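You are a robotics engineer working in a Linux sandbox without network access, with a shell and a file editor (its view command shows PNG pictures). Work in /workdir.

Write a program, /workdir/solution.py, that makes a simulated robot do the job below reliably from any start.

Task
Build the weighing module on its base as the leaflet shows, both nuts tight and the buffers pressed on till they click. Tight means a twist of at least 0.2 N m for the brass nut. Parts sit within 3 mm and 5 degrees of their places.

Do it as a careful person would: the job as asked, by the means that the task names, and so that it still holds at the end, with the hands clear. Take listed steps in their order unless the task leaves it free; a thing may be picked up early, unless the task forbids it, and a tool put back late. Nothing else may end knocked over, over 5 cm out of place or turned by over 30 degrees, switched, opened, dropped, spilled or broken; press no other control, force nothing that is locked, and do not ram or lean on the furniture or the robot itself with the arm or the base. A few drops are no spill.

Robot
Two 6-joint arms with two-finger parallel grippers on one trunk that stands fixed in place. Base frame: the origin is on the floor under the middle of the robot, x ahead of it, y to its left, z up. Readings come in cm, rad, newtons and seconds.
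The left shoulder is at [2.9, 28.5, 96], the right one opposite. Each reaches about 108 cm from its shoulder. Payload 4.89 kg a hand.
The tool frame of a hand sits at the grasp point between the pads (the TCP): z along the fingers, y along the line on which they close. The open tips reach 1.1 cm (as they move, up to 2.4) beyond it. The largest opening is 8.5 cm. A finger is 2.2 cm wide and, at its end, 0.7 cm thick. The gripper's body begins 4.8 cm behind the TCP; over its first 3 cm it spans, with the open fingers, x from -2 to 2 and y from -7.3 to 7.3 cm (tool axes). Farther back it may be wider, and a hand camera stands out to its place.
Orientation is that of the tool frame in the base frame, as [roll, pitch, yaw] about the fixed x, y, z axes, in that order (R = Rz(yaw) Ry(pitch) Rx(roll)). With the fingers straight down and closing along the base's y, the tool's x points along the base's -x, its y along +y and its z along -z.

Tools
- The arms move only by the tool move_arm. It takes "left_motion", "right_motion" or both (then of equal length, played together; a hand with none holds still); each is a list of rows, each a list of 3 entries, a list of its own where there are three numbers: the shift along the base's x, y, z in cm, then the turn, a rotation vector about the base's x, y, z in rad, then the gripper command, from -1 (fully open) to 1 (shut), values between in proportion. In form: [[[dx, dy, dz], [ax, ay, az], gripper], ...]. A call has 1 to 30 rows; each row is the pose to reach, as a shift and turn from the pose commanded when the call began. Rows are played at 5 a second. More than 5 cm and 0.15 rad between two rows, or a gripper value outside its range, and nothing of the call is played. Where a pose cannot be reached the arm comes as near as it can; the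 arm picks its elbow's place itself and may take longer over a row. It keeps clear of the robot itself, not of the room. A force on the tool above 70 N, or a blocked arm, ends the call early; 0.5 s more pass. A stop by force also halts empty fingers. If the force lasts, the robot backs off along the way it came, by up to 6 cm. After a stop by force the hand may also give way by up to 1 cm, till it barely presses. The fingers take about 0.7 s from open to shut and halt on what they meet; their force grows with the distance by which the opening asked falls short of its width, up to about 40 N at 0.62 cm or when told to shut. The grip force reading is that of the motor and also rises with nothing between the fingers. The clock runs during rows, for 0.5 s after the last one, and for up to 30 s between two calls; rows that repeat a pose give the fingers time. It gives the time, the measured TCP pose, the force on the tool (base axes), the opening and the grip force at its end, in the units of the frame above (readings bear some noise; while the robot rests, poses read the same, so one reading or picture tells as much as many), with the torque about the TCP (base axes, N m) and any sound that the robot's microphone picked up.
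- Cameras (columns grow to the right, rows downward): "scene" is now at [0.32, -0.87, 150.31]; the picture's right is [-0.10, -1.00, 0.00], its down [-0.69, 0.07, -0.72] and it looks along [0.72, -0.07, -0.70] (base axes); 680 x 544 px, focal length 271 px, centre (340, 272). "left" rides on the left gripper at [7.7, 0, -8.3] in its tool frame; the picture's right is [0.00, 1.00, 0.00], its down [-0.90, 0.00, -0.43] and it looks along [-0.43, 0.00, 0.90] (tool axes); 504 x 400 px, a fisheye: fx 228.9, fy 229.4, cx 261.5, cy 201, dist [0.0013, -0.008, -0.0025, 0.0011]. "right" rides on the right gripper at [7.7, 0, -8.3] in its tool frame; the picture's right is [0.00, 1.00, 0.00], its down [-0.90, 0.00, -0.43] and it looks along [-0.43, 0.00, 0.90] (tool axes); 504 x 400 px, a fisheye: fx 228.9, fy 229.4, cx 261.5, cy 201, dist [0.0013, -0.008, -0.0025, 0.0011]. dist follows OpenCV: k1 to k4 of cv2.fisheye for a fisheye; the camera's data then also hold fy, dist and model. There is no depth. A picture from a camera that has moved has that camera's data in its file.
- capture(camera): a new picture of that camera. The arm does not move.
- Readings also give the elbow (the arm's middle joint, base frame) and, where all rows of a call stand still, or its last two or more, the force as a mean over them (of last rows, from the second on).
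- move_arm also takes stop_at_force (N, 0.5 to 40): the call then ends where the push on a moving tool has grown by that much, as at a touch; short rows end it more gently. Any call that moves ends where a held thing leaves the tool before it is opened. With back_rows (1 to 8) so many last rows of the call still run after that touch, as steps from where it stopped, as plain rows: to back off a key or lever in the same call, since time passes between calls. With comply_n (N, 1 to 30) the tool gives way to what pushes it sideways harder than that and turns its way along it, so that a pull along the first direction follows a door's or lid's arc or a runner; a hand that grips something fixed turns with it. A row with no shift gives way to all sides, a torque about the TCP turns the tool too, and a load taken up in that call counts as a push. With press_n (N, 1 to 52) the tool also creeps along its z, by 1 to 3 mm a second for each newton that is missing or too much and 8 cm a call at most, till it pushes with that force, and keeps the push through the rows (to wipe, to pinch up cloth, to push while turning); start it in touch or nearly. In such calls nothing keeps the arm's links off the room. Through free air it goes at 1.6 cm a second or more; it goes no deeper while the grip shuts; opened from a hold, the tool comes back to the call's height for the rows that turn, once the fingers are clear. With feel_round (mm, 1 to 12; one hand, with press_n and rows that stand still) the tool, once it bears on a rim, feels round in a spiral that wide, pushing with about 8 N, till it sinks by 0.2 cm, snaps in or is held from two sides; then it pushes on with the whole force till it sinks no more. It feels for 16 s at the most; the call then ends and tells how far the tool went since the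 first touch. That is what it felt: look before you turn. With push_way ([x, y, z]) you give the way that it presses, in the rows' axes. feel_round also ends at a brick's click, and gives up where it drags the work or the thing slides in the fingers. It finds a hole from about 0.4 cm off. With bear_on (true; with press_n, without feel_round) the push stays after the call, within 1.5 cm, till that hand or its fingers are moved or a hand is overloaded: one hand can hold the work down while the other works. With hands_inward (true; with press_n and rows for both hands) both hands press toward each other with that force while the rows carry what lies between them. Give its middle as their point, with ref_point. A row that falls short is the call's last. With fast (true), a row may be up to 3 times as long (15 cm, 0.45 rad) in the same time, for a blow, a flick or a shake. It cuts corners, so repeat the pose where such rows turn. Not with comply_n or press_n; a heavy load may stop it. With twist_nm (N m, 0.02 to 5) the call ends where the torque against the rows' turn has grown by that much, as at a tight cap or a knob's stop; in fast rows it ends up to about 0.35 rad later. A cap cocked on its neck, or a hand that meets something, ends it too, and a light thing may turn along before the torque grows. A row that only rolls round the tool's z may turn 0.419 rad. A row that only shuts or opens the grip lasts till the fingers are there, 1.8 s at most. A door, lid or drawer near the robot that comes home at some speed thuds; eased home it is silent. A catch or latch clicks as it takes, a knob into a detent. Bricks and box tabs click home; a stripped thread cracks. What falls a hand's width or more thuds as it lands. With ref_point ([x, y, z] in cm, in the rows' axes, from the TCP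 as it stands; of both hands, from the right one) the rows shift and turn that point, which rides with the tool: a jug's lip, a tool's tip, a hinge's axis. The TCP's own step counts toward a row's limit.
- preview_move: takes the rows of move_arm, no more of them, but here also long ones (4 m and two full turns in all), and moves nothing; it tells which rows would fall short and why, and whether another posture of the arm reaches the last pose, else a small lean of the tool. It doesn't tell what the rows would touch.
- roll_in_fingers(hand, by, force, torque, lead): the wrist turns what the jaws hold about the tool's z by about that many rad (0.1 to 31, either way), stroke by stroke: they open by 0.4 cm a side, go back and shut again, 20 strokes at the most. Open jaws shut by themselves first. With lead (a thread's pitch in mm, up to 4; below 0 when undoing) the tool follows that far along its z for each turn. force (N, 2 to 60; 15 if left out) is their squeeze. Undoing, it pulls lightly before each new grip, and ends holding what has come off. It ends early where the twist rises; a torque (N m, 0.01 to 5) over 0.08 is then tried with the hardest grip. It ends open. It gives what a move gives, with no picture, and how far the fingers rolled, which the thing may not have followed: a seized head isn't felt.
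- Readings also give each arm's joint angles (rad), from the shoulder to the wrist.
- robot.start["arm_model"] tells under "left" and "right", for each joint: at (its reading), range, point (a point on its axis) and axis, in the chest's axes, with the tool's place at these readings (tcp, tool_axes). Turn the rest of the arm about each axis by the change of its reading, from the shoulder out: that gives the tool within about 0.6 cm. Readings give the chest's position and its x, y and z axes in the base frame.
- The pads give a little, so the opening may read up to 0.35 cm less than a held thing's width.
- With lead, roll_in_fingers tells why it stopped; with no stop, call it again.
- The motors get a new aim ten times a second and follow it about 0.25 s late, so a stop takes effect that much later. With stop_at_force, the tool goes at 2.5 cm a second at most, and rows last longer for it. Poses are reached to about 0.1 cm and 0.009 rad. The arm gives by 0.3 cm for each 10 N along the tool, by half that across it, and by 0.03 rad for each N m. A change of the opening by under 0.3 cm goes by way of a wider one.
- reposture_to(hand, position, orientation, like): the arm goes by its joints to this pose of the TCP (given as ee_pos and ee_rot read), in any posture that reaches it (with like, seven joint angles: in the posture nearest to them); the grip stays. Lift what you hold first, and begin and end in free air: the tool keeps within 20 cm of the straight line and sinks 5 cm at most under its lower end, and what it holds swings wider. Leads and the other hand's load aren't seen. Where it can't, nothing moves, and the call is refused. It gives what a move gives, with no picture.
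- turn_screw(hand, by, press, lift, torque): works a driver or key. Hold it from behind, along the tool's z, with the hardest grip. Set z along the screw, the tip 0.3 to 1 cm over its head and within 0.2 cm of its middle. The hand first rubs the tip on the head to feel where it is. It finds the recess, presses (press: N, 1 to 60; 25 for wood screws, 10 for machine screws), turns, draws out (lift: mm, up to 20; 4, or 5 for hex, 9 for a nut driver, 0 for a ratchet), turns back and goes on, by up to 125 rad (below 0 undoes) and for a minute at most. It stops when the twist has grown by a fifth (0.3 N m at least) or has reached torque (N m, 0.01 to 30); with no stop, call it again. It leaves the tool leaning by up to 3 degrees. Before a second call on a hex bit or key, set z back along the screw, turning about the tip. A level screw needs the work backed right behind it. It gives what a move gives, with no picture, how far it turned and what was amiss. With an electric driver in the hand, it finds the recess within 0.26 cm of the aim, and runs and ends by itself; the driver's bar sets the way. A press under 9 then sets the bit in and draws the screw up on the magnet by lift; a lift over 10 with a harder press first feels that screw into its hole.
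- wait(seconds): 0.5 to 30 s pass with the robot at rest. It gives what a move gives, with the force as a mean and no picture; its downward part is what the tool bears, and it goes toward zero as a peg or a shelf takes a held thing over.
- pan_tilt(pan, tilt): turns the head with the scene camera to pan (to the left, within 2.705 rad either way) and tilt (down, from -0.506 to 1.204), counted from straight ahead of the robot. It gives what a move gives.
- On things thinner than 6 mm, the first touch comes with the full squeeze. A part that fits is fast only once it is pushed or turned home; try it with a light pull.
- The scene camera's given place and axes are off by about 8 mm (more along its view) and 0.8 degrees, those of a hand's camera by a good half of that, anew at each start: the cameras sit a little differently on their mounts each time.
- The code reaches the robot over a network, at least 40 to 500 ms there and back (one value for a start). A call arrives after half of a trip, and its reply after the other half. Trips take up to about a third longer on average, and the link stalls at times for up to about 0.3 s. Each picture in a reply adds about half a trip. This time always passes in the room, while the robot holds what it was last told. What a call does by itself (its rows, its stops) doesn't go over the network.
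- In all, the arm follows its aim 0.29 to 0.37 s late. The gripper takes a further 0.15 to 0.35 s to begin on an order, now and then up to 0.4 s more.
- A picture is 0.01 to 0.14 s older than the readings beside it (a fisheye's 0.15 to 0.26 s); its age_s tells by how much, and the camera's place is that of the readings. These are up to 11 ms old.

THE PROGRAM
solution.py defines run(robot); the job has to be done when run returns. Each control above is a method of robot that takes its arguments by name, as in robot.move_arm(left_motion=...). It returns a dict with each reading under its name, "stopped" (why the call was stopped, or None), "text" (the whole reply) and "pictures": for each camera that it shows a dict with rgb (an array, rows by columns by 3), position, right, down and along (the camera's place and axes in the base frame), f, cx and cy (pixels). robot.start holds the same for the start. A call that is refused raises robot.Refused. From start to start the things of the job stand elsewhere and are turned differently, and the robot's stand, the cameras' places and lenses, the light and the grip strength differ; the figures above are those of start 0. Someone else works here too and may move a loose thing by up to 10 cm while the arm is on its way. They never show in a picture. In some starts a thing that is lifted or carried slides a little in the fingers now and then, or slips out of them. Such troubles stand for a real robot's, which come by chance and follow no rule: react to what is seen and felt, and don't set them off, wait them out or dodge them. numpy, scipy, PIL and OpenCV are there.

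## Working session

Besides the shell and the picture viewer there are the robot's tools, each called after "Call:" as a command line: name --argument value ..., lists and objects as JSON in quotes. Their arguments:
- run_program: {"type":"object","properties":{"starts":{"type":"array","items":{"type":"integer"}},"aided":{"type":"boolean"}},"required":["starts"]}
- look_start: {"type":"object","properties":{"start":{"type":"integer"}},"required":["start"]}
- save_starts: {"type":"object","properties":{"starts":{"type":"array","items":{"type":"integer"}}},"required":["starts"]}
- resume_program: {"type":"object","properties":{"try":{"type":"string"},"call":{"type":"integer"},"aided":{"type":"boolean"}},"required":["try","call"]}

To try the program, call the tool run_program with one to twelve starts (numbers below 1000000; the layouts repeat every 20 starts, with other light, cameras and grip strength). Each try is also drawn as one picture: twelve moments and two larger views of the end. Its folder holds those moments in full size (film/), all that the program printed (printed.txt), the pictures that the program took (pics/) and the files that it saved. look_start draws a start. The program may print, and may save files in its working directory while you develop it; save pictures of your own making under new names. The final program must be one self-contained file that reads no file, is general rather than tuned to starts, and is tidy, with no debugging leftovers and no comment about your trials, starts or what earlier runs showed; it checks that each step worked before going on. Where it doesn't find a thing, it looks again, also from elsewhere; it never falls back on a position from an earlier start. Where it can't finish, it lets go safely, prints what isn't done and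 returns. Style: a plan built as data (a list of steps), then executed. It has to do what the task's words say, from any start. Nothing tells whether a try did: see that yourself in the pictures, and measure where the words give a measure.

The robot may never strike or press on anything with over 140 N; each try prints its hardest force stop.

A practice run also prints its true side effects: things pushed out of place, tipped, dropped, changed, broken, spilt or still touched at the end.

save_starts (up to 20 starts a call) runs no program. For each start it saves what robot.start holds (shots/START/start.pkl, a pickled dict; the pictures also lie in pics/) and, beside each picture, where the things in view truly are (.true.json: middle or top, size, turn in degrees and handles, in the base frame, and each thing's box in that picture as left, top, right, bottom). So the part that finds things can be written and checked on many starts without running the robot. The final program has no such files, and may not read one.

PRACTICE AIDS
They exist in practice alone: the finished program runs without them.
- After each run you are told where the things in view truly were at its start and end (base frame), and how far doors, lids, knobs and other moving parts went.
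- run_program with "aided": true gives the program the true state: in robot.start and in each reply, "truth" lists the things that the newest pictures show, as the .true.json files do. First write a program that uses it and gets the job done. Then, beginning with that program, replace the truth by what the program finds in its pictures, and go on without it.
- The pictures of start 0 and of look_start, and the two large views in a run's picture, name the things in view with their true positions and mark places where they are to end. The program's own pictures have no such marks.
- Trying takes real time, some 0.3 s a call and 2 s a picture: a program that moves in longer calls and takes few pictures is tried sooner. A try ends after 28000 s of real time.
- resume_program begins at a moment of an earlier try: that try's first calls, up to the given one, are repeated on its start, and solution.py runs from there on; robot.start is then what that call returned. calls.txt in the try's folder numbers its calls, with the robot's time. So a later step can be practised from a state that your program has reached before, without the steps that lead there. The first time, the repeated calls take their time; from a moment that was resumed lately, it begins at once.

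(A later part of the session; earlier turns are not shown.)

```bash
cd /workdir && cat > tools_list.py <<'E'
import json,pickle
for s in range(20):
    d=json.load(open(f'shots/{s}/pics/000_scene.true.json'))['things']
    names={}
    al=[]
    for c in ['scene','left','right']:
        for t in json.load(open(f'shots/{s}/pics/000_{c}.true.json'))['things']:
            k=(t['name'],tuple(t['centre']))
            if k not in names: names[k]=t
    st=pickle.load(open(f'shots/{s}/start.pkl','rb'))
    print('== start',s, st['left_ee_pos'],st['right_ee_pos'],st['head pan, tilt'], st['pictures']['scene']['f'], st['pictures']['left']['f'],st['pictures']['right']['f'])
    for k,t in sorted(names.items()):
        print('   ',t['name'],t['centre'],t['size'],t['yaw'],t['tilt'],t['foot_top_z'])
E
python3 tools_list.py
```

```text
== start 0 [53.26, 17.48, 106.89] [57.03, -29.94, 99.1] [-0.098, 0.768] 271.4 228.9 228.9
    brass nut [69.9, -18.9, 74.8] [2.7, 2.7, 1.6] -58.0 0 [74.0, 75.6]
    brass nut [74.5, -30.4, 74.8] [2.7, 2.7, 1.6] -87.0 0 [74.0, 75.6]
    load cell [74.1, 14.0, 76.5] [13.4, 3.0, 5.1] -130.0 0 [74.0, 79.1]
    module base [85.2, -11.0, 76.7] [21.0, 13.0, 5.5] -90.0 0 [74.0, 79.5]
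    pan buffer [65.1, -32.4, 75.5] [1.8, 1.8, 3.1] 86.0 0 [74.0, 77.1]
    pan buffer [67.9, -10.2, 75.5] [1.8, 1.8, 3.1] -147.0 0 [74.0, 77.1]
    pan buffer [75.8, -7.5, 75.5] [1.8, 1.8, 3.1] -76.0 0 [74.0, 77.1]
    pan buffer [94.8, 5.8, 75.5] [1.8, 1.8, 3.1] 69.0 0 [74.0, 77.1]
    pan carrier [99.1, 19.9, 74.9] [11.6, 10.8, 1.9] 83.0 0 [74.0, 75.9]
    spacer block [73.4, -0.3, 74.5] [4.4, 3.0, 1.0] -56.0 0 [74.0, 75.0]
    spacer block [85.7, 14.9, 74.5] [4.4, 3.0, 1.0] 116.0 0 [74.0, 75.0]
    weighing pan [80.4, -41.2, 75.0] [14.0, 12.0, 2.0] -178.0 0 [74.0, 76.0]
    white plug [70.1, -65.0, 74.7] [1.4, 1.4, 5.0] -90.0 90 [74.0, 75.4]
== start 1 [56.0, 2.3, 105.3] [58.91, -49.41, 101.83] [-0.136, 0.75] 271.1 228.9 228.9
    blue plug [81.8, -70.0, 74.7] [1.4, 1.4, 5.0] -90.0 90 [74.0, 75.4]
    brass nut [67.5, -2.8, 74.8] [2.7, 2.7, 1.6] -97.0 0 [74.0, 75.6]
    brass nut [98.7, -34.4, 74.8] [2.7, 2.7, 1.6] -67.0 0 [74.0, 75.6]
    green plug [77.9, -65.0, 74.7] [1.4, 1.4, 5.0] -90.0 90 [74.0, 75.4]
    load cell [69.7, 12.6, 76.5] [13.4, 3.0, 5.1] 124.0 0 [74.0, 79.1]
    pan buffer [65.2, -40.4, 75.5] [1.8, 1.8, 3.1] 164.0 0 [74.0, 77.1]
    pan buffer [68.6, -34.7, 75.5] [1.8, 1.8, 3.1] 43.0 0 [74.0, 77.1]
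    pan buffer [78.1, -24.5, 75.5] [1.8, 1.8, 3.1] 97.0 0 [74.0, 77.1]
    pan buffer [86.6, -47.4, 75.5] [1.8, 1.8, 3.1] -54.0 0 [74.0, 77.1]
    pan carrier [87.5, 16.0, 74.9] [11.6, 10.8, 1.9] 10.0 0 [74.0, 75.9]
    red plug [74.0, -70.0, 74.7] [1.4, 1.4, 5.0] -90.0 90 [74.0, 75.4]
    spacer block [71.0, -14.3, 74.5] [4.4, 3.0, 1.0] -115.0 0 [74.0, 75.0]
    spacer block [95.3, -20.9, 74.5] [4.4, 3.0, 1.0] 96.0 0 [74.0, 75.0]
    weighing pan [88.2, -32.5, 75.0] [14.0, 12.0, 2.0] -87.0 0 [74.0, 76.0]
    white plug [70.1, -65.0, 74.7] [1.4, 1.4, 5.0] -90.0 90 [74.0, 75.4]
    yellow plug [66.2, -70.0, 74.7] [1.4, 1.4, 5.0] -90.0 90 [74.0, 75.4]
== start 2 [64.64, 2.08, 98.93] [54.03, -38.92, 103.82] [-0.18, 0.764] 345.7 228.9 228.9
    brass nut [82.2, -50.2, 74.8] [2.7, 2.7, 1.6] -138.0 0 [74.0, 75.6]
    brass nut [96.6, -14.0, 74.8] [2.7, 2.7, 1.6] 143.0 0 [74.0, 75.6]
    load cell [68.8, 10.7, 76.5] [13.4, 3.0, 5.1] -86.0 0 [74.0, 79.1]
    module base [85.2, -11.0, 76.7] [21.0, 13.0, 5.5] -90.0 0 [74.0, 79.5]
    pan buffer [67.7, -30.8, 75.5] [1.8, 1.8, 3.1] -79.0 0 [74.0, 77.1]
    pan buffer [71.5, -20.6, 75.5] [1.8, 1.8, 3.1] -108.0 0 [74.0, 77.1]
    pan buffer [72.4, -25.7, 75.5] [1.8, 1.8, 3.1] -32.0 0 [74.0, 77.1]
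    pan buffer [79.0, -38.8, 75.5] [1.8, 1.8, 3.1] -77.0 0 [74.0, 77.1]
    pan carrier [88.1, 12.6, 74.9] [11.6, 10.8, 1.9] -26.0 0 [74.0, 75.9]
    spacer block [65.4, -1.3, 74.5] [4.4, 3.0, 1.0] 11.0 0 [74.0, 75.0]
    spacer block [71.2, -8.7, 74.5] [4.4, 3.0, 1.0] -132.0 0 [74.0, 75.0]
    weighing pan [91.5, -35.7, 75.0] [14.0, 12.0, 2.0] 18.0 0 [74.0, 76.0]
    white plug [70.1, -65.0, 74.7] [1.4, 1.4, 5.0] -90.0 90 [74.0, 75.4]
    yellow plug [66.2, -70.0, 74.7] [1.4, 1.4, 5.0] -90.0 90 [74.0, 75.4]
== start 3 [64.15, 8.17, 98.99] [61.5, -51.46, 103.14] [-0.394, 0.586] 255.6 228.9 228.9
    brass nut [67.9, -19.2, 74.8] [2.7, 2.7, 1.6] 50.0 0 [74.0, 75.6]
    brass nut [96.2, -18.2, 74.8] [2.7, 2.7, 1.6] 13.0 0 [74.0, 75.6]
    green plug [77.9, -70.1, 74.7] [1.4, 1.4, 5.0] -90.0 90 [74.0, 75.4]
    load cell [69.7, 11.7, 76.5] [13.4, 3.0, 5.1] 120.0 0 [74.0, 79.1]
    module base [85.2, -16.0, 76.7] [21.0, 13.0, 5.5] -90.0 0 [74.0, 79.5]
    pan buffer [68.4, -40.9, 75.5] [1.8, 1.8, 3.1] -12.0 0 [74.0, 77.1]
    pan buffer [74.4, -9.4, 75.5] [1.8, 1.8, 3.1] -61.0 0 [74.0, 77.1]
    pan buffer [94.9, -42.8, 75.5] [1.8, 1.8, 3.1] 149.0 0 [74.0, 77.1]
    pan buffer [99.6, -10.1, 75.5] [1.8, 1.8, 3.1] -158.0 0 [74.0, 77.1]
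    pan carrier [82.8, 3.9, 74.9] [11.6, 10.8, 1.9] 98.0 0 [74.0, 75.9]
    red plug [74.0, -75.1, 74.7] [1.4, 1.4, 5.0] -90.0 90 [74.0, 75.4]
    spacer block [68.6, -1.2, 74.5] [4.4, 3.0, 1.0] -139.0 0 [74.0, 75.0]
    spacer block [92.4, 13.4, 74.5] [4.4, 3.0, 1.0] 103.0 0 [74.0, 75.0]
    weighing pan [82.8, -43.6, 75.0] [14.0, 12.0, 2.0] 167.0 0 [74.0, 76.0]
    white plug [70.1, -70.1, 74.7] [1.4, 1.4, 5.0] -90.0 90 [74.0, 75.4]
    yellow plug [66.2, -75.1, 74.7] [1.4, 1.4, 5.0] -90.0 90 [74.0, 75.4]
== start 4 [63.86, 15.04, 101.14] [53.52, -34.51, 102.72] [-0.091, 0.773] 256.2 228.9 228.9
    brass nut [72.2, -46.3, 74.8] [2.7, 2.7, 1.6] 139.0 0 [74.0, 75.6]
    brass nut [92.6, -53.8, 74.8] [2.7, 2.7, 1.6] 173.0 0 [74.0, 75.6]
    load cell [76.0, 8.7, 76.5] [13.4, 3.0, 5.1] 114.0 0 [74.0, 79.1]
    module base [85.2, -11.0, 76.7] [21.0, 13.0, 5.5] -90.0 0 [74.0, 79.5]
    pan buffer [69.8, -10.8, 75.5] [1.8, 1.8, 3.1] 90.0 0 [74.0, 77.1]
    pan buffer [73.3, -5.2, 75.5] [1.8, 1.8, 3.1] 174.0 0 [74.0, 77.1]
    pan buffer [74.4, -23.8, 75.5] [1.8, 1.8, 3.1] -19.0 0 [74.0, 77.1]
    pan buffer [76.0, -33.5, 75.5] [1.8, 1.8, 3.1] -82.0 0 [74.0, 77.1]
    pan carrier [94.2, 18.6, 74.9] [11.6, 10.8, 1.9] -162.0 0 [74.0, 75.9]
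    spacer block [67.3, -0.6, 74.5] [4.4, 3.0, 1.0] 124.0 0 [74.0, 75.0]
    spacer block [92.7, 5.4, 74.5] [4.4, 3.0, 1.0] 176.0 0 [74.0, 75.0]
    weighing pan [91.0, -33.3, 75.0] [14.0, 12.0, 2.0] -72.0 0 [74.0, 76.0]
    white plug [70.1, -65.0, 74.7] [1.4, 1.4, 5.0] -90.0 90 [74.0, 75.4]
== start 5 [63.31, 5.56, 98.86] [50.24, -34.67, 98.39] [-0.077, 0.747] 307.0 228.9 228.9
    brass nut [71.0, -22.0, 74.8] [2.7, 2.7, 1.6] -12.0 0 [74.0, 75.6]
    brass nut [77.3, -44.7, 74.8] [2.7, 2.7, 1.6] 29.0 0 [74.0, 75.6]
    load cell [69.4, 2.1, 76.5] [13.4, 3.0, 5.1] 132.0 0 [74.0, 79.1]
    module base [85.2, -11.0, 76.7] [21.0, 13.0, 5.5] -90.0 0 [74.0, 79.5]
    pan buffer [64.3, -37.2, 75.5] [1.8, 1.8, 3.1] -148.0 0 [74.0, 77.1]
    pan buffer [72.3, -37.7, 75.5] [1.8, 1.8, 3.1] -132.0 0 [74.0, 77.1]
    pan buffer [76.9, -34.8, 75.5] [1.8, 1.8, 3.1] -24.0 0 [74.0, 77.1]
    pan buffer [95.2, -23.5, 75.5] [1.8, 1.8, 3.1] 141.0 0 [74.0, 77.1]
    pan carrier [91.2, 11.9, 74.9] [11.6, 10.8, 1.9] 27.0 0 [74.0, 75.9]
    spacer block [74.5, 13.1, 74.5] [4.4, 3.0, 1.0] 64.0 0 [74.0, 75.0]
    spacer block [97.5, -7.2, 74.5] [4.4, 3.0, 1.0] 129.0 0 [74.0, 75.0]
    weighing pan [92.9, -36.1, 75.0] [14.0, 12.0, 2.0] -22.0 0 [74.0, 76.0]
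    white plug [70.1, -65.0, 74.7] [1.4, 1.4, 5.0] -90.0 90 [74.0, 75.4]
== start 6 [55.08, 10.4, 102.78] [50.14, -41.51, 107.86] [-0.218, 0.754] 302.7 228.9 228.9
    brass nut [74.4, -27.9, 74.8] [2.7, 2.7, 1.6] 136.0 0 [74.0, 75.6]
    brass nut [78.0, -49.6, 74.8] [2.7, 2.7, 1.6] -52.0 0 [74.0, 75.6]
    load cell [73.8, -16.0, 76.5] [13.4, 3.0, 5.1] 100.0 0 [74.0, 79.1]
    pan buffer [65.9, -39.7, 75.5] [1.8, 1.8, 3.1] -61.0 0 [74.0, 77.1]
    pan buffer [69.3, -27.5, 75.5] [1.8, 1.8, 3.1] 76.0 0 [74.0, 77.1]
    pan buffer [77.6, -41.2, 75.5] [1.8, 1.8, 3.1] 84.0 0 [74.0, 77.1]
    pan buffer [96.6, -16.2, 75.5] [1.8, 1.8, 3.1] 56.0 0 [74.0, 77.1]
    pan carrier [88.7, 4.4, 74.9] [11.6, 10.8, 1.9] 124.0 0 [74.0, 75.9]
    spacer block [71.6, 15.2, 74.5] [4.4, 3.0, 1.0] -84.0 0 [74.0, 75.0]
    spacer block [71.8, 0.0, 74.5] [4.4, 3.0, 1.0] -9.0 0 [74.0, 75.0]
    weighing pan [96.3, -48.6, 75.0] [14.0, 12.0, 2.0] -146.0 0 [74.0, 76.0]
== start 7 [56.05, 0.52, 103.73] [42.53, -45.62, 100.98] [-0.113, 0.782] 269.4 228.9 228.9
    brass nut [66.7, -41.1, 74.8] [2.7, 2.7, 1.6] 168.0 0 [74.0, 75.6]
    brass nut [96.1, -8.0, 74.8] [2.7, 2.7, 1.6] 147.0 0 [74.0, 75.6]
    load cell [74.5, 6.7, 76.5] [13.4, 3.0, 5.1] 94.0 0 [74.0, 79.1]
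    module base [85.2, -11.0, 76.7] [21.0, 13.0, 5.5] -90.0 0 [74.0, 79.5]
    pan buffer [68.0, -25.2, 75.5] [1.8, 1.8, 3.1] -111.0 0 [74.0, 77.1]
    pan buffer [69.2, -17.3, 75.5] [1.8, 1.8, 3.1] -173.0 0 [74.0, 77.1]
    pan buffer [77.2, -43.3, 75.5] [1.8, 1.8, 3.1] -11.0 0 [74.0, 77.1]
    pan buffer [90.2, -24.4, 75.5] [1.8, 1.8, 3.1] 154.0 0 [74.0, 77.1]
    pan carrier [91.2, 9.5, 74.9] [11.6, 10.8, 1.9] -82.0 0 [74.0, 75.9]
    spacer block [68.7, -12.4, 74.5] [4.4, 3.0, 1.0] 1.0 0 [74.0, 75.0]
    spacer block [70.0, -30.5, 74.5] [4.4, 3.0, 1.0] 149.0 0 [74.0, 75.0]
    weighing pan [86.8, -41.1, 75.0] [14.0, 12.0, 2.0] 95.0 0 [74.0, 76.0]
    white plug [70.1, -65.0, 74.7] [1.4, 1.4, 5.0] -90.0 90 [74.0, 75.4]
    yellow plug [66.2, -70.0, 74.7] [1.4, 1.4, 5.0] -90.0 90 [74.0, 75.4]
== start 8 [60.86, 6.84, 104.48] [56.58, -50.33, 107.49] [-0.274, 0.635] 335.5 228.9 228.9
    brass nut [65.5, -37.7, 74.8] [2.7, 2.7, 1.6] 44.0 0 [74.0, 75.6]
    brass nut [74.5, -46.7, 74.8] [2.7, 2.7, 1.6] -155.0 0 [74.0, 75.6]
    green plug [77.9, -70.0, 74.7] [1.4, 1.4, 5.0] -90.0 90 [74.0, 75.4]
    load cell [69.0, -19.0, 76.5] [13.4, 3.0, 5.1] -23.0 0 [74.0, 79.1]
    module base [85.2, -16.0, 76.7] [21.0, 13.0, 5.5] -90.0 0 [74.0, 79.5]
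    pan buffer [70.5, -30.4, 75.5] [1.8, 1.8, 3.1] 52.0 0 [74.0, 77.1]
    pan buffer [86.3, -54.6, 75.5] [1.8, 1.8, 3.1] 116.0 0 [74.0, 77.1]
    pan buffer [93.7, -0.9, 75.5] [1.8, 1.8, 3.1] 170.0 0 [74.0, 77.1]
    pan buffer [99.3, -13.8, 75.5] [1.8, 1.8, 3.1] 174.0 0 [74.0, 77.1]
    pan carrier [85.4, 9.7, 74.9] [11.6, 10.8, 1.9] 161.0 0 [74.0, 75.9]
    red plug [74.0, -75.0, 74.7] [1.4, 1.4, 5.0] -90.0 90 [74.0, 75.4]
    spacer block [68.5, 9.3, 74.5] [4.4, 3.0, 1.0] -163.0 0 [74.0, 75.0]
    spacer block [73.8, -6.4, 74.5] [4.4, 3.0, 1.0] 124.0 0 [74.0, 75.0]
    weighing pan [90.5, -38.9, 75.0] [14.0, 12.0, 2.0] -153.0 0 [74.0, 76.0]
    white plug [70.1, -70.0, 74.7] [1.4, 1.4, 5.0] -90.0 90 [74.0, 75.4]
    yellow plug [66.2, -75.0, 74.7] [1.4, 1.4, 5.0] -90.0 90 [74.0, 75.4]
== start 9 [55.51, 7.61, 105.62] [63.86, -45.19, 98.84] [-0.12, 0.752] 280.5 228.9 228.9
    blue plug [81.8, -70.1, 74.7] [1.4, 1.4, 5.0] -90.0 90 [74.0, 75.4]
    brass nut [67.1, -38.0, 74.8] [2.7, 2.7, 1.6] 84.0 0 [74.0, 75.6]
    brass nut [74.0, -9.9, 74.8] [2.7, 2.7, 1.6] 81.0 0 [74.0, 75.6]
    green plug [77.9, -65.1, 74.7] [1.4, 1.4, 5.0] -90.0 90 [74.0, 75.4]
    load cell [75.2, 12.1, 76.5] [13.4, 3.0, 5.1] -106.0 0 [74.0, 79.1]
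    pan buffer [65.8, -27.5, 75.5] [1.8, 1.8, 3.1] 142.0 0 [74.0, 77.1]
    pan buffer [72.5, -3.5, 75.5] [1.8, 1.8, 3.1] -157.0 0 [74.0, 77.1]
    pan buffer [82.4, -43.7, 75.5] [1.8, 1.8, 3.1] -27.0 0 [74.0, 77.1]
    pan buffer [88.6, -45.3, 75.5] [1.8, 1.8, 3.1] -83.0 0 [74.0, 77.1]
    pan carrier [90.7, 9.6, 74.9] [11.6, 10.8, 1.9] -90.0 0 [74.0, 75.9]
    red plug [74.0, -70.1, 74.7] [1.4, 1.4, 5.0] -90.0 90 [74.0, 75.4]
    spacer block [72.4, -21.9, 74.5] [4.4, 3.0, 1.0] 171.0 0 [74.0, 75.0]
    spacer block [91.3, 20.1, 74.5] [4.4, 3.0, 1.0] -44.0 0 [74.0, 75.0]
    weighing pan [87.3, -32.6, 75.0] [14.0, 12.0, 2.0] 178.0 0 [74.0, 76.0]
    white plug [70.1, -65.1, 74.7] [1.4, 1.4, 5.0] -90.0 90 [74.0, 75.4]
    yellow plug [66.2, -70.1, 74.7] [1.4, 1.4, 5.0] -90.0 90 [74.0, 75.4]
== start 10 [54.6, 12.68, 108.73] [66.56, -41.37, 106.71] [-0.113, 0.742] 343.2 228.9 228.9
    brass nut [81.1, -27.7, 74.8] [2.7, 2.7, 1.6] -157.0 0 [74.0, 75.6]
    brass nut [97.5, -34.0, 74.8] [2.7, 2.7, 1.6] 153.0 0 [74.0, 75.6]
    green plug [77.9, -65.0, 74.7] [1.4, 1.4, 5.0] -90.0 90 [74.0, 75.4]
    load cell [72.2, 2.1, 76.5] [13.4, 3.0, 5.1] -101.0 0 [74.0, 79.1]
    pan buffer [66.1, -22.1, 75.5] [1.8, 1.8, 3.1] -51.0 0 [74.0, 77.1]
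    pan buffer [66.4, -6.0, 75.5] [1.8, 1.8, 3.1] 50.0 0 [74.0, 77.1]
    pan buffer [75.2, -18.2, 75.5] [1.8, 1.8, 3.1] -121.0 0 [74.0, 77.1]
    pan buffer [76.4, -25.9, 75.5] [1.8, 1.8, 3.1] -144.0 0 [74.0, 77.1]
    pan carrier [91.0, 12.1, 74.9] [11.6, 10.8, 1.9] 34.0 0 [74.0, 75.9]
    red plug [74.0, -70.0, 74.7] [1.4, 1.4, 5.0] -90.0 90 [74.0, 75.4]
    spacer block [85.7, 23.7, 74.5] [4.4, 3.0, 1.0] -154.0 0 [74.0, 75.0]
    spacer block [96.1, 0.0, 74.5] [4.4, 3.0, 1.0] 179.0 0 [74.0, 75.0]
    weighing pan [86.0, -40.8, 75.0] [14.0, 12.0, 2.0] -69.0 0 [74.0, 76.0]
    white plug [70.1, -65.0, 74.7] [1.4, 1.4, 5.0] -90.0 90 [74.0, 75.4]
    yellow plug [66.2, -70.0, 74.7] [1.4, 1.4, 5.0] -90.0 90 [74.0, 75.4]
== start 11 [55.69, 6.3, 108.23] [56.88, -45.7, 99.87] [-0.112, 0.602] 301.4 228.9 228.9
    brass nut [72.2, -19.9, 74.8] [2.7, 2.7, 1.6] 70.0 0 [74.0, 75.6]
    brass nut [95.7, -18.6, 74.8] [2.7, 2.7, 1.6] 84.0 0 [74.0, 75.6]
    green plug [77.9, -70.1, 74.7] [1.4, 1.4, 5.0] -90.0 90 [74.0, 75.4]
    load cell [67.3, -8.8, 76.5] [13.4, 3.0, 5.1] 58.0 0 [74.0, 79.1]
    pan buffer [68.8, -41.2, 75.5] [1.8, 1.8, 3.1] -92.0 0 [74.0, 77.1]
    pan buffer [76.3, -50.8, 75.5] [1.8, 1.8, 3.1] 42.0 0 [74.0, 77.1]
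    pan buffer [77.8, -42.3, 75.5] [1.8, 1.8, 3.1] 96.0 0 [74.0, 77.1]
    pan buffer [79.8, -36.9, 75.5] [1.8, 1.8, 3.1] -4.0 0 [74.0, 77.1]
    pan carrier [81.5, 5.9, 74.9] [11.6, 10.8, 1.9] 51.0 0 [74.0, 75.9]
    red plug [74.0, -75.1, 74.7] [1.4, 1.4, 5.0] -90.0 90 [74.0, 75.4]
    spacer block [77.5, 19.6, 74.5] [4.4, 3.0, 1.0] 10.0 0 [74.0, 75.0]
    spacer block [98.4, -6.2, 74.5] [4.4, 3.0, 1.0] 166.0 0 [74.0, 75.0]
    weighing pan [92.5, -43.4, 75.0] [14.0, 12.0, 2.0] -123.0 0 [74.0, 76.0]
    white plug [70.1, -70.1, 74.7] [1.4, 1.4, 5.0] -90.0 90 [74.0, 75.4]
    yellow plug [66.2, -75.1, 74.7] [1.4, 1.4, 5.0] -90.0 90 [74.0, 75.4]
== start 12 [55.63, 6.96, 101.87] [60.53, -50.07, 98.08] [-0.115, 0.731] 314.0 228.9 228.9
    blue plug [86.8, -70.0, 74.7] [1.4, 1.4, 5.0] -90.0 90 [74.0, 75.4]
    brass nut [73.4, -29.4, 74.8] [2.7, 2.7, 1.6] -118.0 0 [74.0, 75.6]
    brass nut [75.0, -20.8, 74.8] [2.7, 2.7, 1.6] 103.0 0 [74.0, 75.6]
    green plug [82.9, -65.0, 74.7] [1.4, 1.4, 5.0] -90.0 90 [74.0, 75.4]
    load cell [74.3, 18.1, 76.5] [13.4, 3.0, 5.1] 142.0 0 [74.0, 79.1]
    pan buffer [80.2, -30.5, 75.5] [1.8, 1.8, 3.1] -137.0 0 [74.0, 77.1]
    pan buffer [80.6, -18.1, 75.5] [1.8, 1.8, 3.1] -31.0 0 [74.0, 77.1]
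    pan buffer [89.7, -24.8, 75.5] [1.8, 1.8, 3.1] -120.0 0 [74.0, 77.1]
    pan buffer [104.8, -26.0, 75.5] [1.8, 1.8, 3.1] 56.0 0 [74.0, 77.1]
    pan carrier [98.1, 17.9, 74.9] [11.6, 10.8, 1.9] 134.0 0 [74.0, 75.9]
    red plug [79.0, -70.0, 74.7] [1.4, 1.4, 5.0] -90.0 90 [74.0, 75.4]
    spacer block [75.9, -9.8, 74.5] [4.4, 3.0, 1.0] 97.0 0 [74.0, 75.0]
    spacer block [84.4, 11.5, 74.5] [4.4, 3.0, 1.0] 2.0 0 [74.0, 75.0]
    weighing pan [82.6, -45.4, 75.0] [14.0, 12.0, 2.0] -44.0 0 [74.0, 76.0]
    white plug [75.1, -65.0, 74.7] [1.4, 1.4, 5.0] -90.0 90 [74.0, 75.4]
    yellow plug [71.2, -70.0, 74.7] [1.4, 1.4, 5.0] -90.0 90 [74.0, 75.4]
== start 13 [55.86, 4.44, 103.58] [50.7, -53.3, 107.59] [-0.134, 0.654] 295.4 228.9 228.9
    brass nut [75.1, -30.1, 74.8] [2.7, 2.7, 1.6] 2.0 0 [74.0, 75.6]
    brass nut [88.3, -42.4, 74.8] [2.7, 2.7, 1.6] -117.0 0 [74.0, 75.6]
    load cell [76.6, 7.6, 76.5] [13.4, 3.0, 5.1] -81.0 0 [74.0, 79.1]
    pan buffer [77.5, -45.4, 75.5] [1.8, 1.8, 3.1] -115.0 0 [74.0, 77.1]
    pan buffer [79.7, -26.7, 75.5] [1.8, 1.8, 3.1] 98.0 0 [74.0, 77.1]
    pan buffer [82.9, -38.0, 75.5] [1.8, 1.8, 3.1] -94.0 0 [74.0, 77.1]
    pan buffer [102.7, -23.8, 75.5] [1.8, 1.8, 3.1] -40.0 0 [74.0, 77.1]
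    pan carrier [95.3, -0.4, 74.9] [11.6, 10.8, 1.9] 118.0 0 [74.0, 75.9]
    spacer block [69.7, -10.0, 74.5] [4.4, 3.0, 1.0] 156.0 0 [74.0, 75.0]
    spacer block [73.8, -18.0, 74.5] [4.4, 3.0, 1.0] -41.0 0 [74.0, 75.0]
    weighing pan [82.4, -57.5, 75.0] [14.0, 12.0, 2.0] 50.0 0 [74.0, 76.0]
== start 14 [58.7, 12.5, 100.95] [55.64, -48.33, 98.15] [-0.157, 0.749] 274.6 228.9 228.9
    blue plug [81.8, -70.1, 74.7] [1.4, 1.4, 5.0] -90.0 90 [74.0, 75.4]
    brass nut [66.3, -21.5, 74.8] [2.7, 2.7, 1.6] 56.0 0 [74.0, 75.6]
    brass nut [77.1, -36.8, 74.8] [2.7, 2.7, 1.6] 55.0 0 [74.0, 75.6]
    green plug [77.9, -65.1, 74.7] [1.4, 1.4, 5.0] -90.0 90 [74.0, 75.4]
    load cell [70.2, -7.1, 76.5] [13.4, 3.0, 5.1] -106.0 0 [74.0, 79.1]
    pan buffer [72.2, -54.4, 75.5] [1.8, 1.8, 3.1] 95.0 0 [74.0, 77.1]
    pan buffer [75.3, 3.1, 75.5] [1.8, 1.8, 3.1] -84.0 0 [74.0, 77.1]
    pan buffer [78.1, -30.4, 75.5] [1.8, 1.8, 3.1] 122.0 0 [74.0, 77.1]
    pan buffer [95.4, -27.6, 75.5] [1.8, 1.8, 3.1] 121.0 0 [74.0, 77.1]
    pan carrier [87.2, 10.5, 74.9] [11.6, 10.8, 1.9] 168.0 0 [74.0, 75.9]
    red plug [74.0, -70.1, 74.7] [1.4, 1.4, 5.0] -90.0 90 [74.0, 75.4]
    spacer block [69.4, 13.8, 74.5] [4.4, 3.0, 1.0] -127.0 0 [74.0, 75.0]
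    spacer block [75.3, 8.0, 74.5] [4.4, 3.0, 1.0] 88.0 0 [74.0, 75.0]
    weighing pan [96.7, -39.6, 75.0] [14.0, 12.0, 2.0] 124.0 0 [74.0, 76.0]
    white plug [70.1, -65.1, 74.7] [1.4, 1.4, 5.0] -90.0 90 [74.0, 75.4]
    yellow plug [66.2, -70.1, 74.7] [1.4, 1.4, 5.0] -90.0 90 [74.0, 75.4]
== start 15 [55.42, 8.37, 101.57] [62.05, -39.69, 106.31] [-0.187, 0.785] 274.5 228.9 228.9
    brass nut [70.0, -35.7, 74.8] [2.7, 2.7, 1.6] -106.0 0 [74.0, 75.6]
    brass nut [79.1, -46.9, 74.8] [2.7, 2.7, 1.6] -134.0 0 [74.0, 75.6]
    green plug [77.9, -65.0, 74.7] [1.4, 1.4, 5.0] -90.0 90 [74.0, 75.4]
    load cell [73.9, 7.5, 76.5] [13.4, 3.0, 5.1] -143.0 0 [74.0, 79.1]
    module base [85.2, -11.0, 76.7] [21.0, 13.0, 5.5] -90.0 0 [74.0, 79.5]
    pan buffer [64.7, -19.5, 75.5] [1.8, 1.8, 3.1] -172.0 0 [74.0, 77.1]
    pan buffer [67.3, -30.0, 75.5] [1.8, 1.8, 3.1] -24.0 0 [74.0, 77.1]
    pan buffer [79.0, -30.3, 75.5] [1.8, 1.8, 3.1] -41.0 0 [74.0, 77.1]
    pan buffer [91.7, -46.7, 75.5] [1.8, 1.8, 3.1] -149.0 0 [74.0, 77.1]
    pan carrier [93.3, 16.1, 74.9] [11.6, 10.8, 1.9] 147.0 0 [74.0, 75.9]
    spacer block [68.9, 18.8, 74.5] [4.4, 3.0, 1.0] -34.0 0 [74.0, 75.0]
    spacer block [98.8, -3.9, 74.5] [4.4, 3.0, 1.0] 52.0 0 [74.0, 75.0]
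    weighing pan [92.7, -33.0, 75.0] [14.0, 12.0, 2.0] -108.0 0 [74.0, 76.0]
    white plug [70.1, -65.0, 74.7] [1.4, 1.4, 5.0] -90.0 90 [74.0, 75.4]
    yellow plug [66.2, -70.0, 74.7] [1.4, 1.4, 5.0] -90.0 90 [74.0, 75.4]
== start 16 [54.71, 12.22, 105.98] [54.88, -42.66, 104.52] [-0.059, 0.916] 255.0 228.9 228.9
    brass nut [71.6, -30.8, 74.8] [2.7, 2.7, 1.6] -62.0 0 [74.0, 75.6]
    brass nut [74.6, -20.4, 74.8] [2.7, 2.7, 1.6] -49.0 0 [74.0, 75.6]
    green plug [77.9, -65.0, 74.7] [1.4, 1.4, 5.0] -90.0 90 [74.0, 75.4]
    load cell [73.4, 15.3, 76.5] [13.4, 3.0, 5.1] -172.0 0 [74.0, 79.1]
    pan buffer [68.9, -19.6, 75.5] [1.8, 1.8, 3.1] -52.0 0 [74.0, 77.1]
    pan buffer [77.8, -36.9, 75.5] [1.8, 1.8, 3.1] 116.0 0 [74.0, 77.1]
    pan buffer [83.4, -25.8, 75.5] [1.8, 1.8, 3.1] -159.0 0 [74.0, 77.1]
    pan buffer [86.5, -31.3, 75.5] [1.8, 1.8, 3.1] -45.0 0 [74.0, 77.1]
    pan carrier [90.6, 14.6, 74.9] [11.6, 10.8, 1.9] 172.0 0 [74.0, 75.9]
    red plug [74.0, -70.0, 74.7] [1.4, 1.4, 5.0] -90.0 90 [74.0, 75.4]
    spacer block [69.6, -2.6, 74.5] [4.4, 3.0, 1.0] 102.0 0 [74.0, 75.0]
    spacer block [96.0, 1.4, 74.5] [4.4, 3.0, 1.0] 36.0 0 [74.0, 75.0]
    weighing pan [97.6, -44.2, 75.0] [14.0, 12.0, 2.0] -163.0 0 [74.0, 76.0]
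    white plug [70.1, -65.0, 74.7] [1.4, 1.4, 5.0] -90.0 90 [74.0, 75.4]
    yellow plug [66.2, -70.0, 74.7] [1.4, 1.4, 5.0] -90.0 90 [74.0, 75.4]
== start 17 [58.8, 11.54, 101.33] [51.38, -39.39, 99.43] [-0.157, 0.775] 268.3 228.9 228.9
    brass nut [73.6, -1.8, 74.8] [2.7, 2.7, 1.6] 33.0 0 [74.0, 75.6]
    brass nut [76.0, -42.0, 74.8] [2.7, 2.7, 1.6] 118.0 0 [74.0, 75.6]
    green plug [77.9, -65.0, 74.7] [1.4, 1.4, 5.0] -90.0 90 [74.0, 75.4]
    load cell [68.7, 13.8, 76.5] [13.4, 3.0, 5.1] 27.0 0 [74.0, 79.1]
    module base [85.2, -11.0, 76.7] [21.0, 13.0, 5.5] -90.0 0 [74.0, 79.5]
    pan buffer [65.1, -5.9, 75.5] [1.8, 1.8, 3.1] 143.0 0 [74.0, 77.1]
    pan buffer [71.5, -11.2, 75.5] [1.8, 1.8, 3.1] -72.0 0 [74.0, 77.1]
    pan buffer [76.3, -54.3, 75.5] [1.8, 1.8, 3.1] 51.0 0 [74.0, 77.1]
    pan buffer [91.3, -31.5, 75.5] [1.8, 1.8, 3.1] 31.0 0 [74.0, 77.1]
    pan carrier [94.8, 15.2, 74.9] [11.6, 10.8, 1.9] 64.0 0 [74.0, 75.9]
    spacer block [81.8, 15.5, 74.5] [4.4, 3.0, 1.0] 86.0 0 [74.0, 75.0]
    spacer block [96.1, -10.2, 74.5] [4.4, 3.0, 1.0] -65.0 0 [74.0, 75.0]
    weighing pan [77.6, -29.7, 75.0] [14.0, 12.0, 2.0] 177.0 0 [74.0, 76.0]
    white plug [70.1, -65.0, 74.7] [1.4, 1.4, 5.0] -90.0 90 [74.0, 75.4]
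    yellow plug [66.2, -70.0, 74.7] [1.4, 1.4, 5.0] -90.0 90 [74.0, 75.4]
== start 18 [55.52, 7.62, 102.62] [51.25, -37.17, 98.86] [0.063, 0.838] 353.2 228.9 228.9
    brass nut [76.8, -34.6, 74.8] [2.7, 2.7, 1.6] 103.0 0 [74.0, 75.6]
    brass nut [84.0, -27.1, 74.8] [2.7, 2.7, 1.6] 35.0 0 [74.0, 75.6]
    load cell [79.4, 8.2, 76.5] [13.4, 3.0, 5.1] -131.0 0 [74.0, 79.1]
    module base [85.2, -11.0, 76.7] [21.0, 13.0, 5.5] -90.0 0 [74.0, 79.5]
    pan buffer [65.3, -24.8, 75.5] [1.8, 1.8, 3.1] 13.0 0 [74.0, 77.1]
    pan buffer [69.2, -0.9, 75.5] [1.8, 1.8, 3.1] -156.0 0 [74.0, 77.1]
    pan buffer [70.7, -37.4, 75.5] [1.8, 1.8, 3.1] -49.0 0 [74.0, 77.1]
    pan buffer [75.7, -39.0, 75.5] [1.8, 1.8, 3.1] -134.0 0 [74.0, 77.1]
    pan carrier [94.1, 17.3, 74.9] [11.6, 10.8, 1.9] 80.0 0 [74.0, 75.9]
    spacer block [80.7, 21.9, 74.5] [4.4, 3.0, 1.0] -54.0 0 [74.0, 75.0]
    spacer block [95.7, 0.1, 74.5] [4.4, 3.0, 1.0] 163.0 0 [74.0, 75.0]
    weighing pan [92.3, -44.9, 75.0] [14.0, 12.0, 2.0] 120.0 0 [74.0, 76.0]
    white plug [70.1, -65.0, 74.7] [1.4, 1.4, 5.0] -90.0 90 [74.0, 75.4]
    yellow plug [66.2, -70.0, 74.7] [1.4, 1.4, 5.0] -90.0 90 [74.0, 75.4]
== start 19 [59.54, 13.02, 101.65] [49.04, -34.43, 107.05] [-0.045, 0.787] 275.9 228.9 228.9
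    brass nut [76.6, -28.4, 74.8] [2.7, 2.7, 1.6] -141.0 0 [74.0, 75.6]
    brass nut [97.0, -7.2, 74.8] [2.7, 2.7, 1.6] 130.0 0 [74.0, 75.6]
    load cell [72.8, 16.9, 76.5] [13.4, 3.0, 5.1] -72.0 0 [74.0, 79.1]
    module base [85.2, -11.0, 76.7] [21.0, 13.0, 5.5] -90.0 0 [74.0, 79.5]
    pan buffer [65.0, -12.3, 75.5] [1.8, 1.8, 3.1] -1.0 0 [74.0, 77.1]
    pan buffer [72.4, -41.8, 75.5] [1.8, 1.8, 3.1] 66.0 0 [74.0, 77.1]
    pan buffer [78.6, -42.1, 75.5] [1.8, 1.8, 3.1] 106.0 0 [74.0, 77.1]
    pan buffer [81.4, -29.0, 75.5] [1.8, 1.8, 3.1] 14.0 0 [74.0, 77.1]
    pan carrier [91.2, 12.2, 74.9] [11.6, 10.8, 1.9] -6.0 0 [74.0, 75.9]
    spacer block [68.3, 2.8, 74.5] [4.4, 3.0, 1.0] -104.0 0 [74.0, 75.0]
    spacer block [70.1, -14.0, 74.5] [4.4, 3.0, 1.0] 49.0 0 [74.0, 75.0]
    weighing pan [92.9, -39.4, 75.0] [14.0, 12.0, 2.0] -64.0 0 [74.0, 76.0]
```

```bash
cd /workdir && mkdir -p v && python3 -c "
import cv2,numpy as np
ims=[cv2.imread(f'shots/{s}/pics/000_scene.png') for s in range(20)]
ims=[cv2.resize(i,(453,363),interpolation=cv2.INTER_AREA) for i in ims]
cv2.imwrite('v/all_scene.png',np.vstack([np.hstack(ims[i*4:i*4+4]) for i in range(5)]))
i=cv2.imread('shots/0/pics/000_scene.png')
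cv2.imwrite('v/z.png',cv2.resize(i[150:310,240:460],None,fx=6,fy=6,interpolation=cv2.INTER_CUBIC))
"
```

```text
(no output)
```

View /workdir/v/all_scene.png

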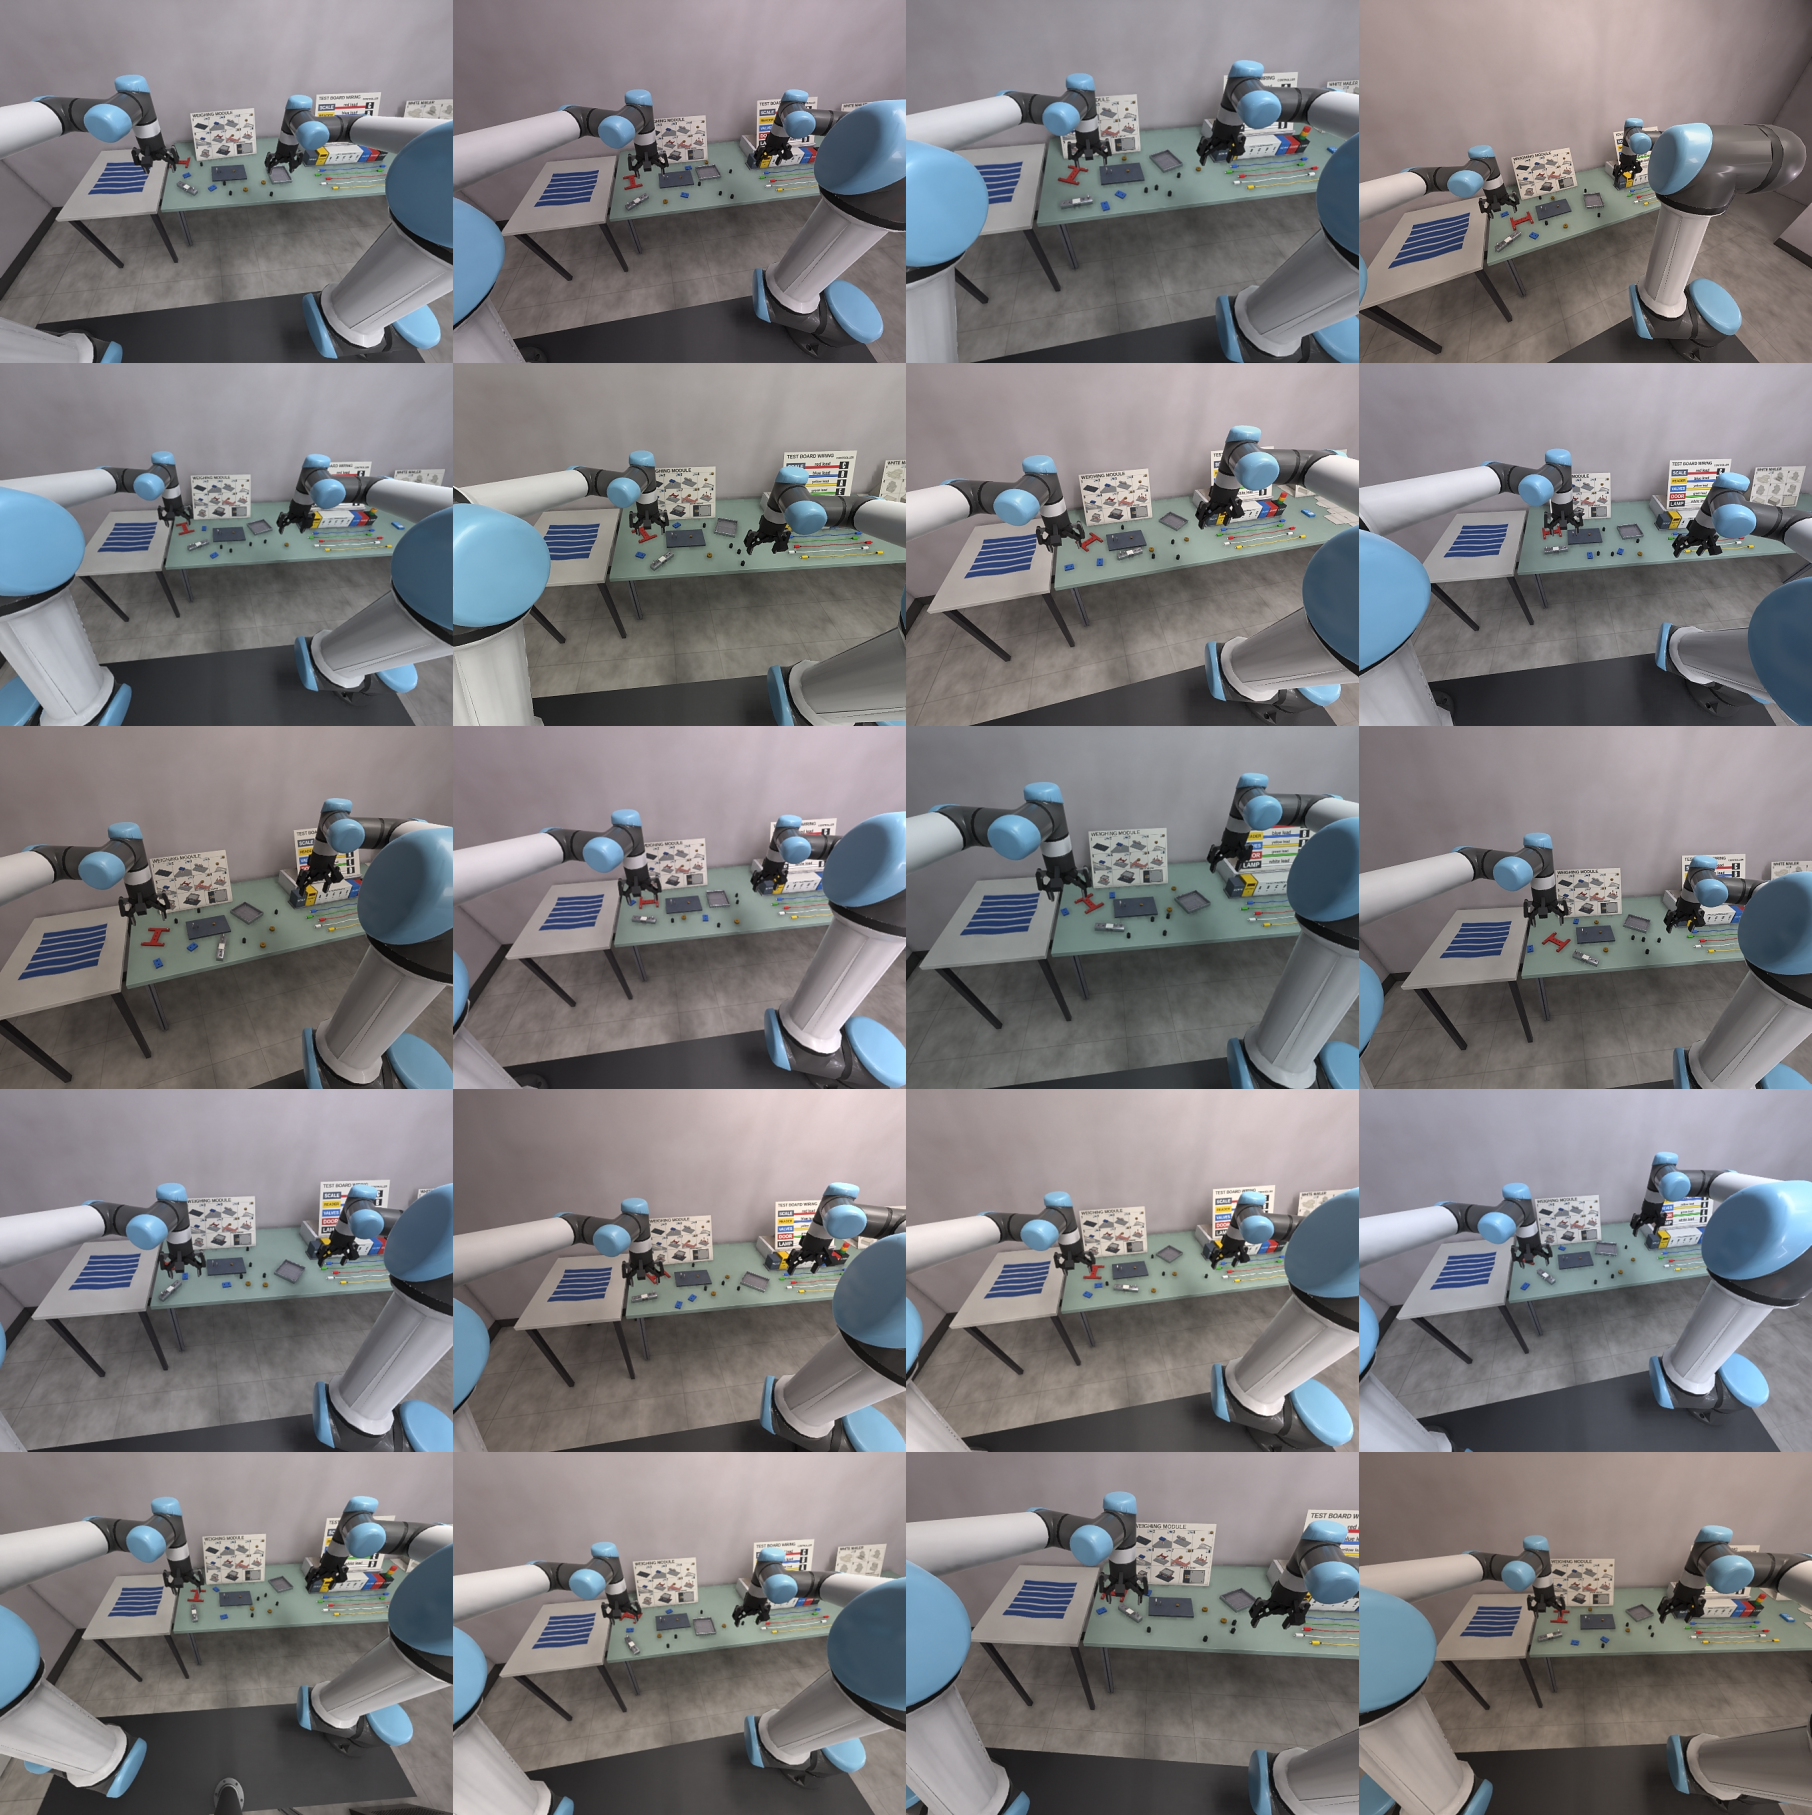

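View /workdir/v/z.png

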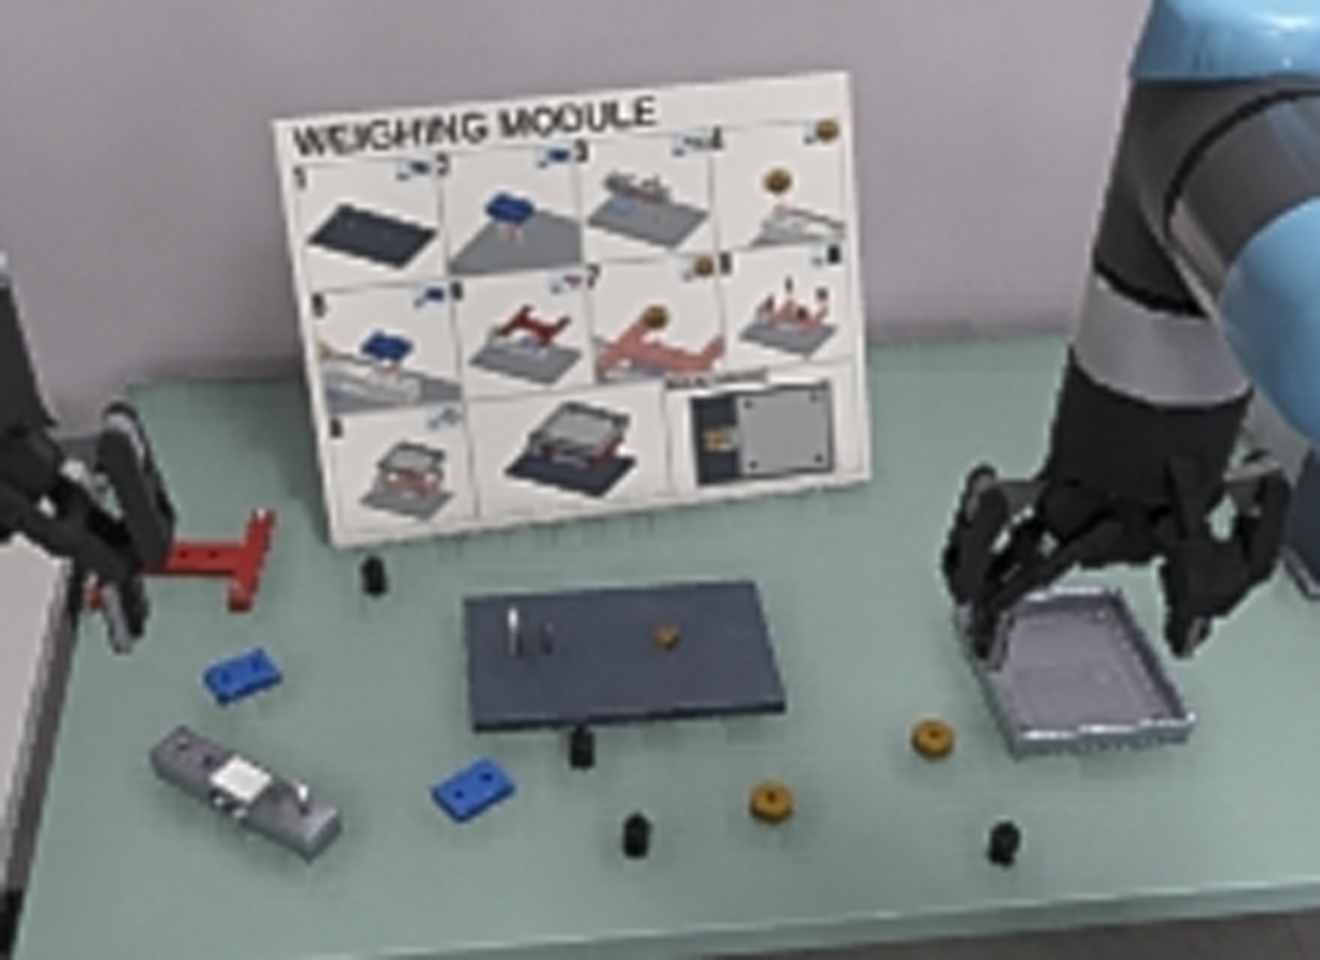

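```bash
cd /workdir && mkdir -p dev && cat > dev/motion0.py <<'E'
import numpy as np, cv2, pickle
from scipy.spatial.transform import Rotation as Rot
def rpy(r): return Rot.from_euler('xyz', r).as_matrix()
DOWN=np.array([[-1,0,0],[0,1,0],[0,0,-1.]])
def Rz(a): return Rot.from_rotvec([0,0,a]).as_matrix()
def Ry(a): return Rot.from_rotvec([0,a,0]).as_matrix()
def Rx(a): return Rot.from_rotvec([a,0,0]).as_matrix()
class Bot:
    def __init__(s,robot):
        s.r=robot; s.last=robot.start
        s.p={h:np.array(robot.start[h+'_ee_pos']) for h in('left','right')}
        s.R={h:rpy(robot.start[h+'_ee_rot']) for h in('left','right')}
        s.g={'left':-1,'right':-1}
        s.n=0
    def go(s,h,p,R=None,g=None,step=4.0,**kw):
        p=np.array(p,float); R=s.R[h] if R is None else R
        if g is not None: s.g[h]=g
        d=p-s.p[h]; rv=Rot.from_matrix(R@s.R[h].T).as_rotvec()
        n=int(max(1,np.ceil(np.linalg.norm(d)/step),np.ceil(np.linalg.norm(rv)/0.14)))
        rows=[[list(map(float,d*(i+1)/n)),list(map(float,rv*(i+1)/n)),s.g[h]] for i in range(n)]
        rows+= [rows[-1]]*min(2,30-n)
        s.last=s.r.move_arm(**{h+'_motion':rows},**kw)
        s.p[h]=p; s.R[h]=R
        print('go',h,np.round(p,2),'->',s.last[h+'_ee_pos'],s.last[h+'_ee_rot'],s.last['stopped'],s.last['time'],list(s.last.get('pictures',{})))
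        return s.last
    def snap(s,h,name):
        r=s.r.capture(camera=h)
        pickle.dump({k:v for k,v in r.items()},open(name+'.pkl','wb'))
        cv2.imwrite(name+'.png',r['pictures'][h]['rgb'][:,:,::-1])
        return r
E
cat dev/motion0.py > solution.py; cat >> solution.py <<'E'
def run(robot):
    b=Bot(robot)
    print(dir(robot))
    r=b.go('left',[60,25,105],DOWN)
    print(r['text'])
    # leaflet: camera looking forward
    R=Ry(-0.75)@DOWN
    r=b.go('right',[85,-11,100],Ry(-0.5)@DOWN)
    r=b.snap('right','leaf0'); print(r['text'])
    Rf=Ry(-0.75)@Rz(np.pi)@DOWN
    b.go('right',[85,-11,100],Rz(np.pi/2)@DOWN)
    b.go('right',[85,-11,100],Rz(np.pi*0.95)@DOWN)
    b.snap('right','leaf1')
    print(b.last['text'])
    b.go('right',[85,-11,100],Rz(np.pi/2)@DOWN)
    b.go('right',[85,-11,100],DOWN)
    for i,(x,y,z) in enumerate([(90,-11,92),(95,-11,90),(95,-3,90),(95,-19,90),(96,-3,82),(96,-19,82)]):
        b.go('right',[x,y,z+3],Ry(-0.6)@DOWN)
        b.snap('right','leafb%d'%i)
E
```

```text
(no output)
```

Call:
look_start --start 2

```text
time: 0.0
left_ee_pos: [64.64, 2.08, 98.93]
left_ee_rot: [3.141, 0.0, -3.141]
left_ft_force: [-0.5, -0.3, -0.4]
left_moment: [-0.01, 0.01, 0.0]
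left_grip_width: 8.53
left_gripper_force: 0.1
left_joint angles: [0.408, 0.534, 0.0, 1.281, 1.815, 1.571, 0.408]
left_elbow: [25.41, 32.75, 132.71]
right_ee_pos: [54.03, -38.92, 103.82]
right_ee_rot: [-3.141, 0.0, 3.142]
right_ft_force: [-0.4, 0.7, 0.6]
right_moment: [0.03, 0.03, 0.02]
right_grip_width: 8.5
right_gripper_force: 0.1
right_joint angles: [-0.218, -0.037, 0.0, 1.878, 1.841, 1.571, -0.218]
right_elbow: [4.76, -41.11, 138.33]
chest position: [0.01, 0.0, 96.0]
chest axes: [[1.0, 0.0, 0.0], [0.0, 1.0, 0.0], [0.0, 0.0, 1.0]]
head pan, tilt: [-0.18, 0.764]
pictures: runs/002_start2/pics/000_scene.png, runs/002_start2/pics/000_right.png, runs/002_start2/pics/000_left.png
```

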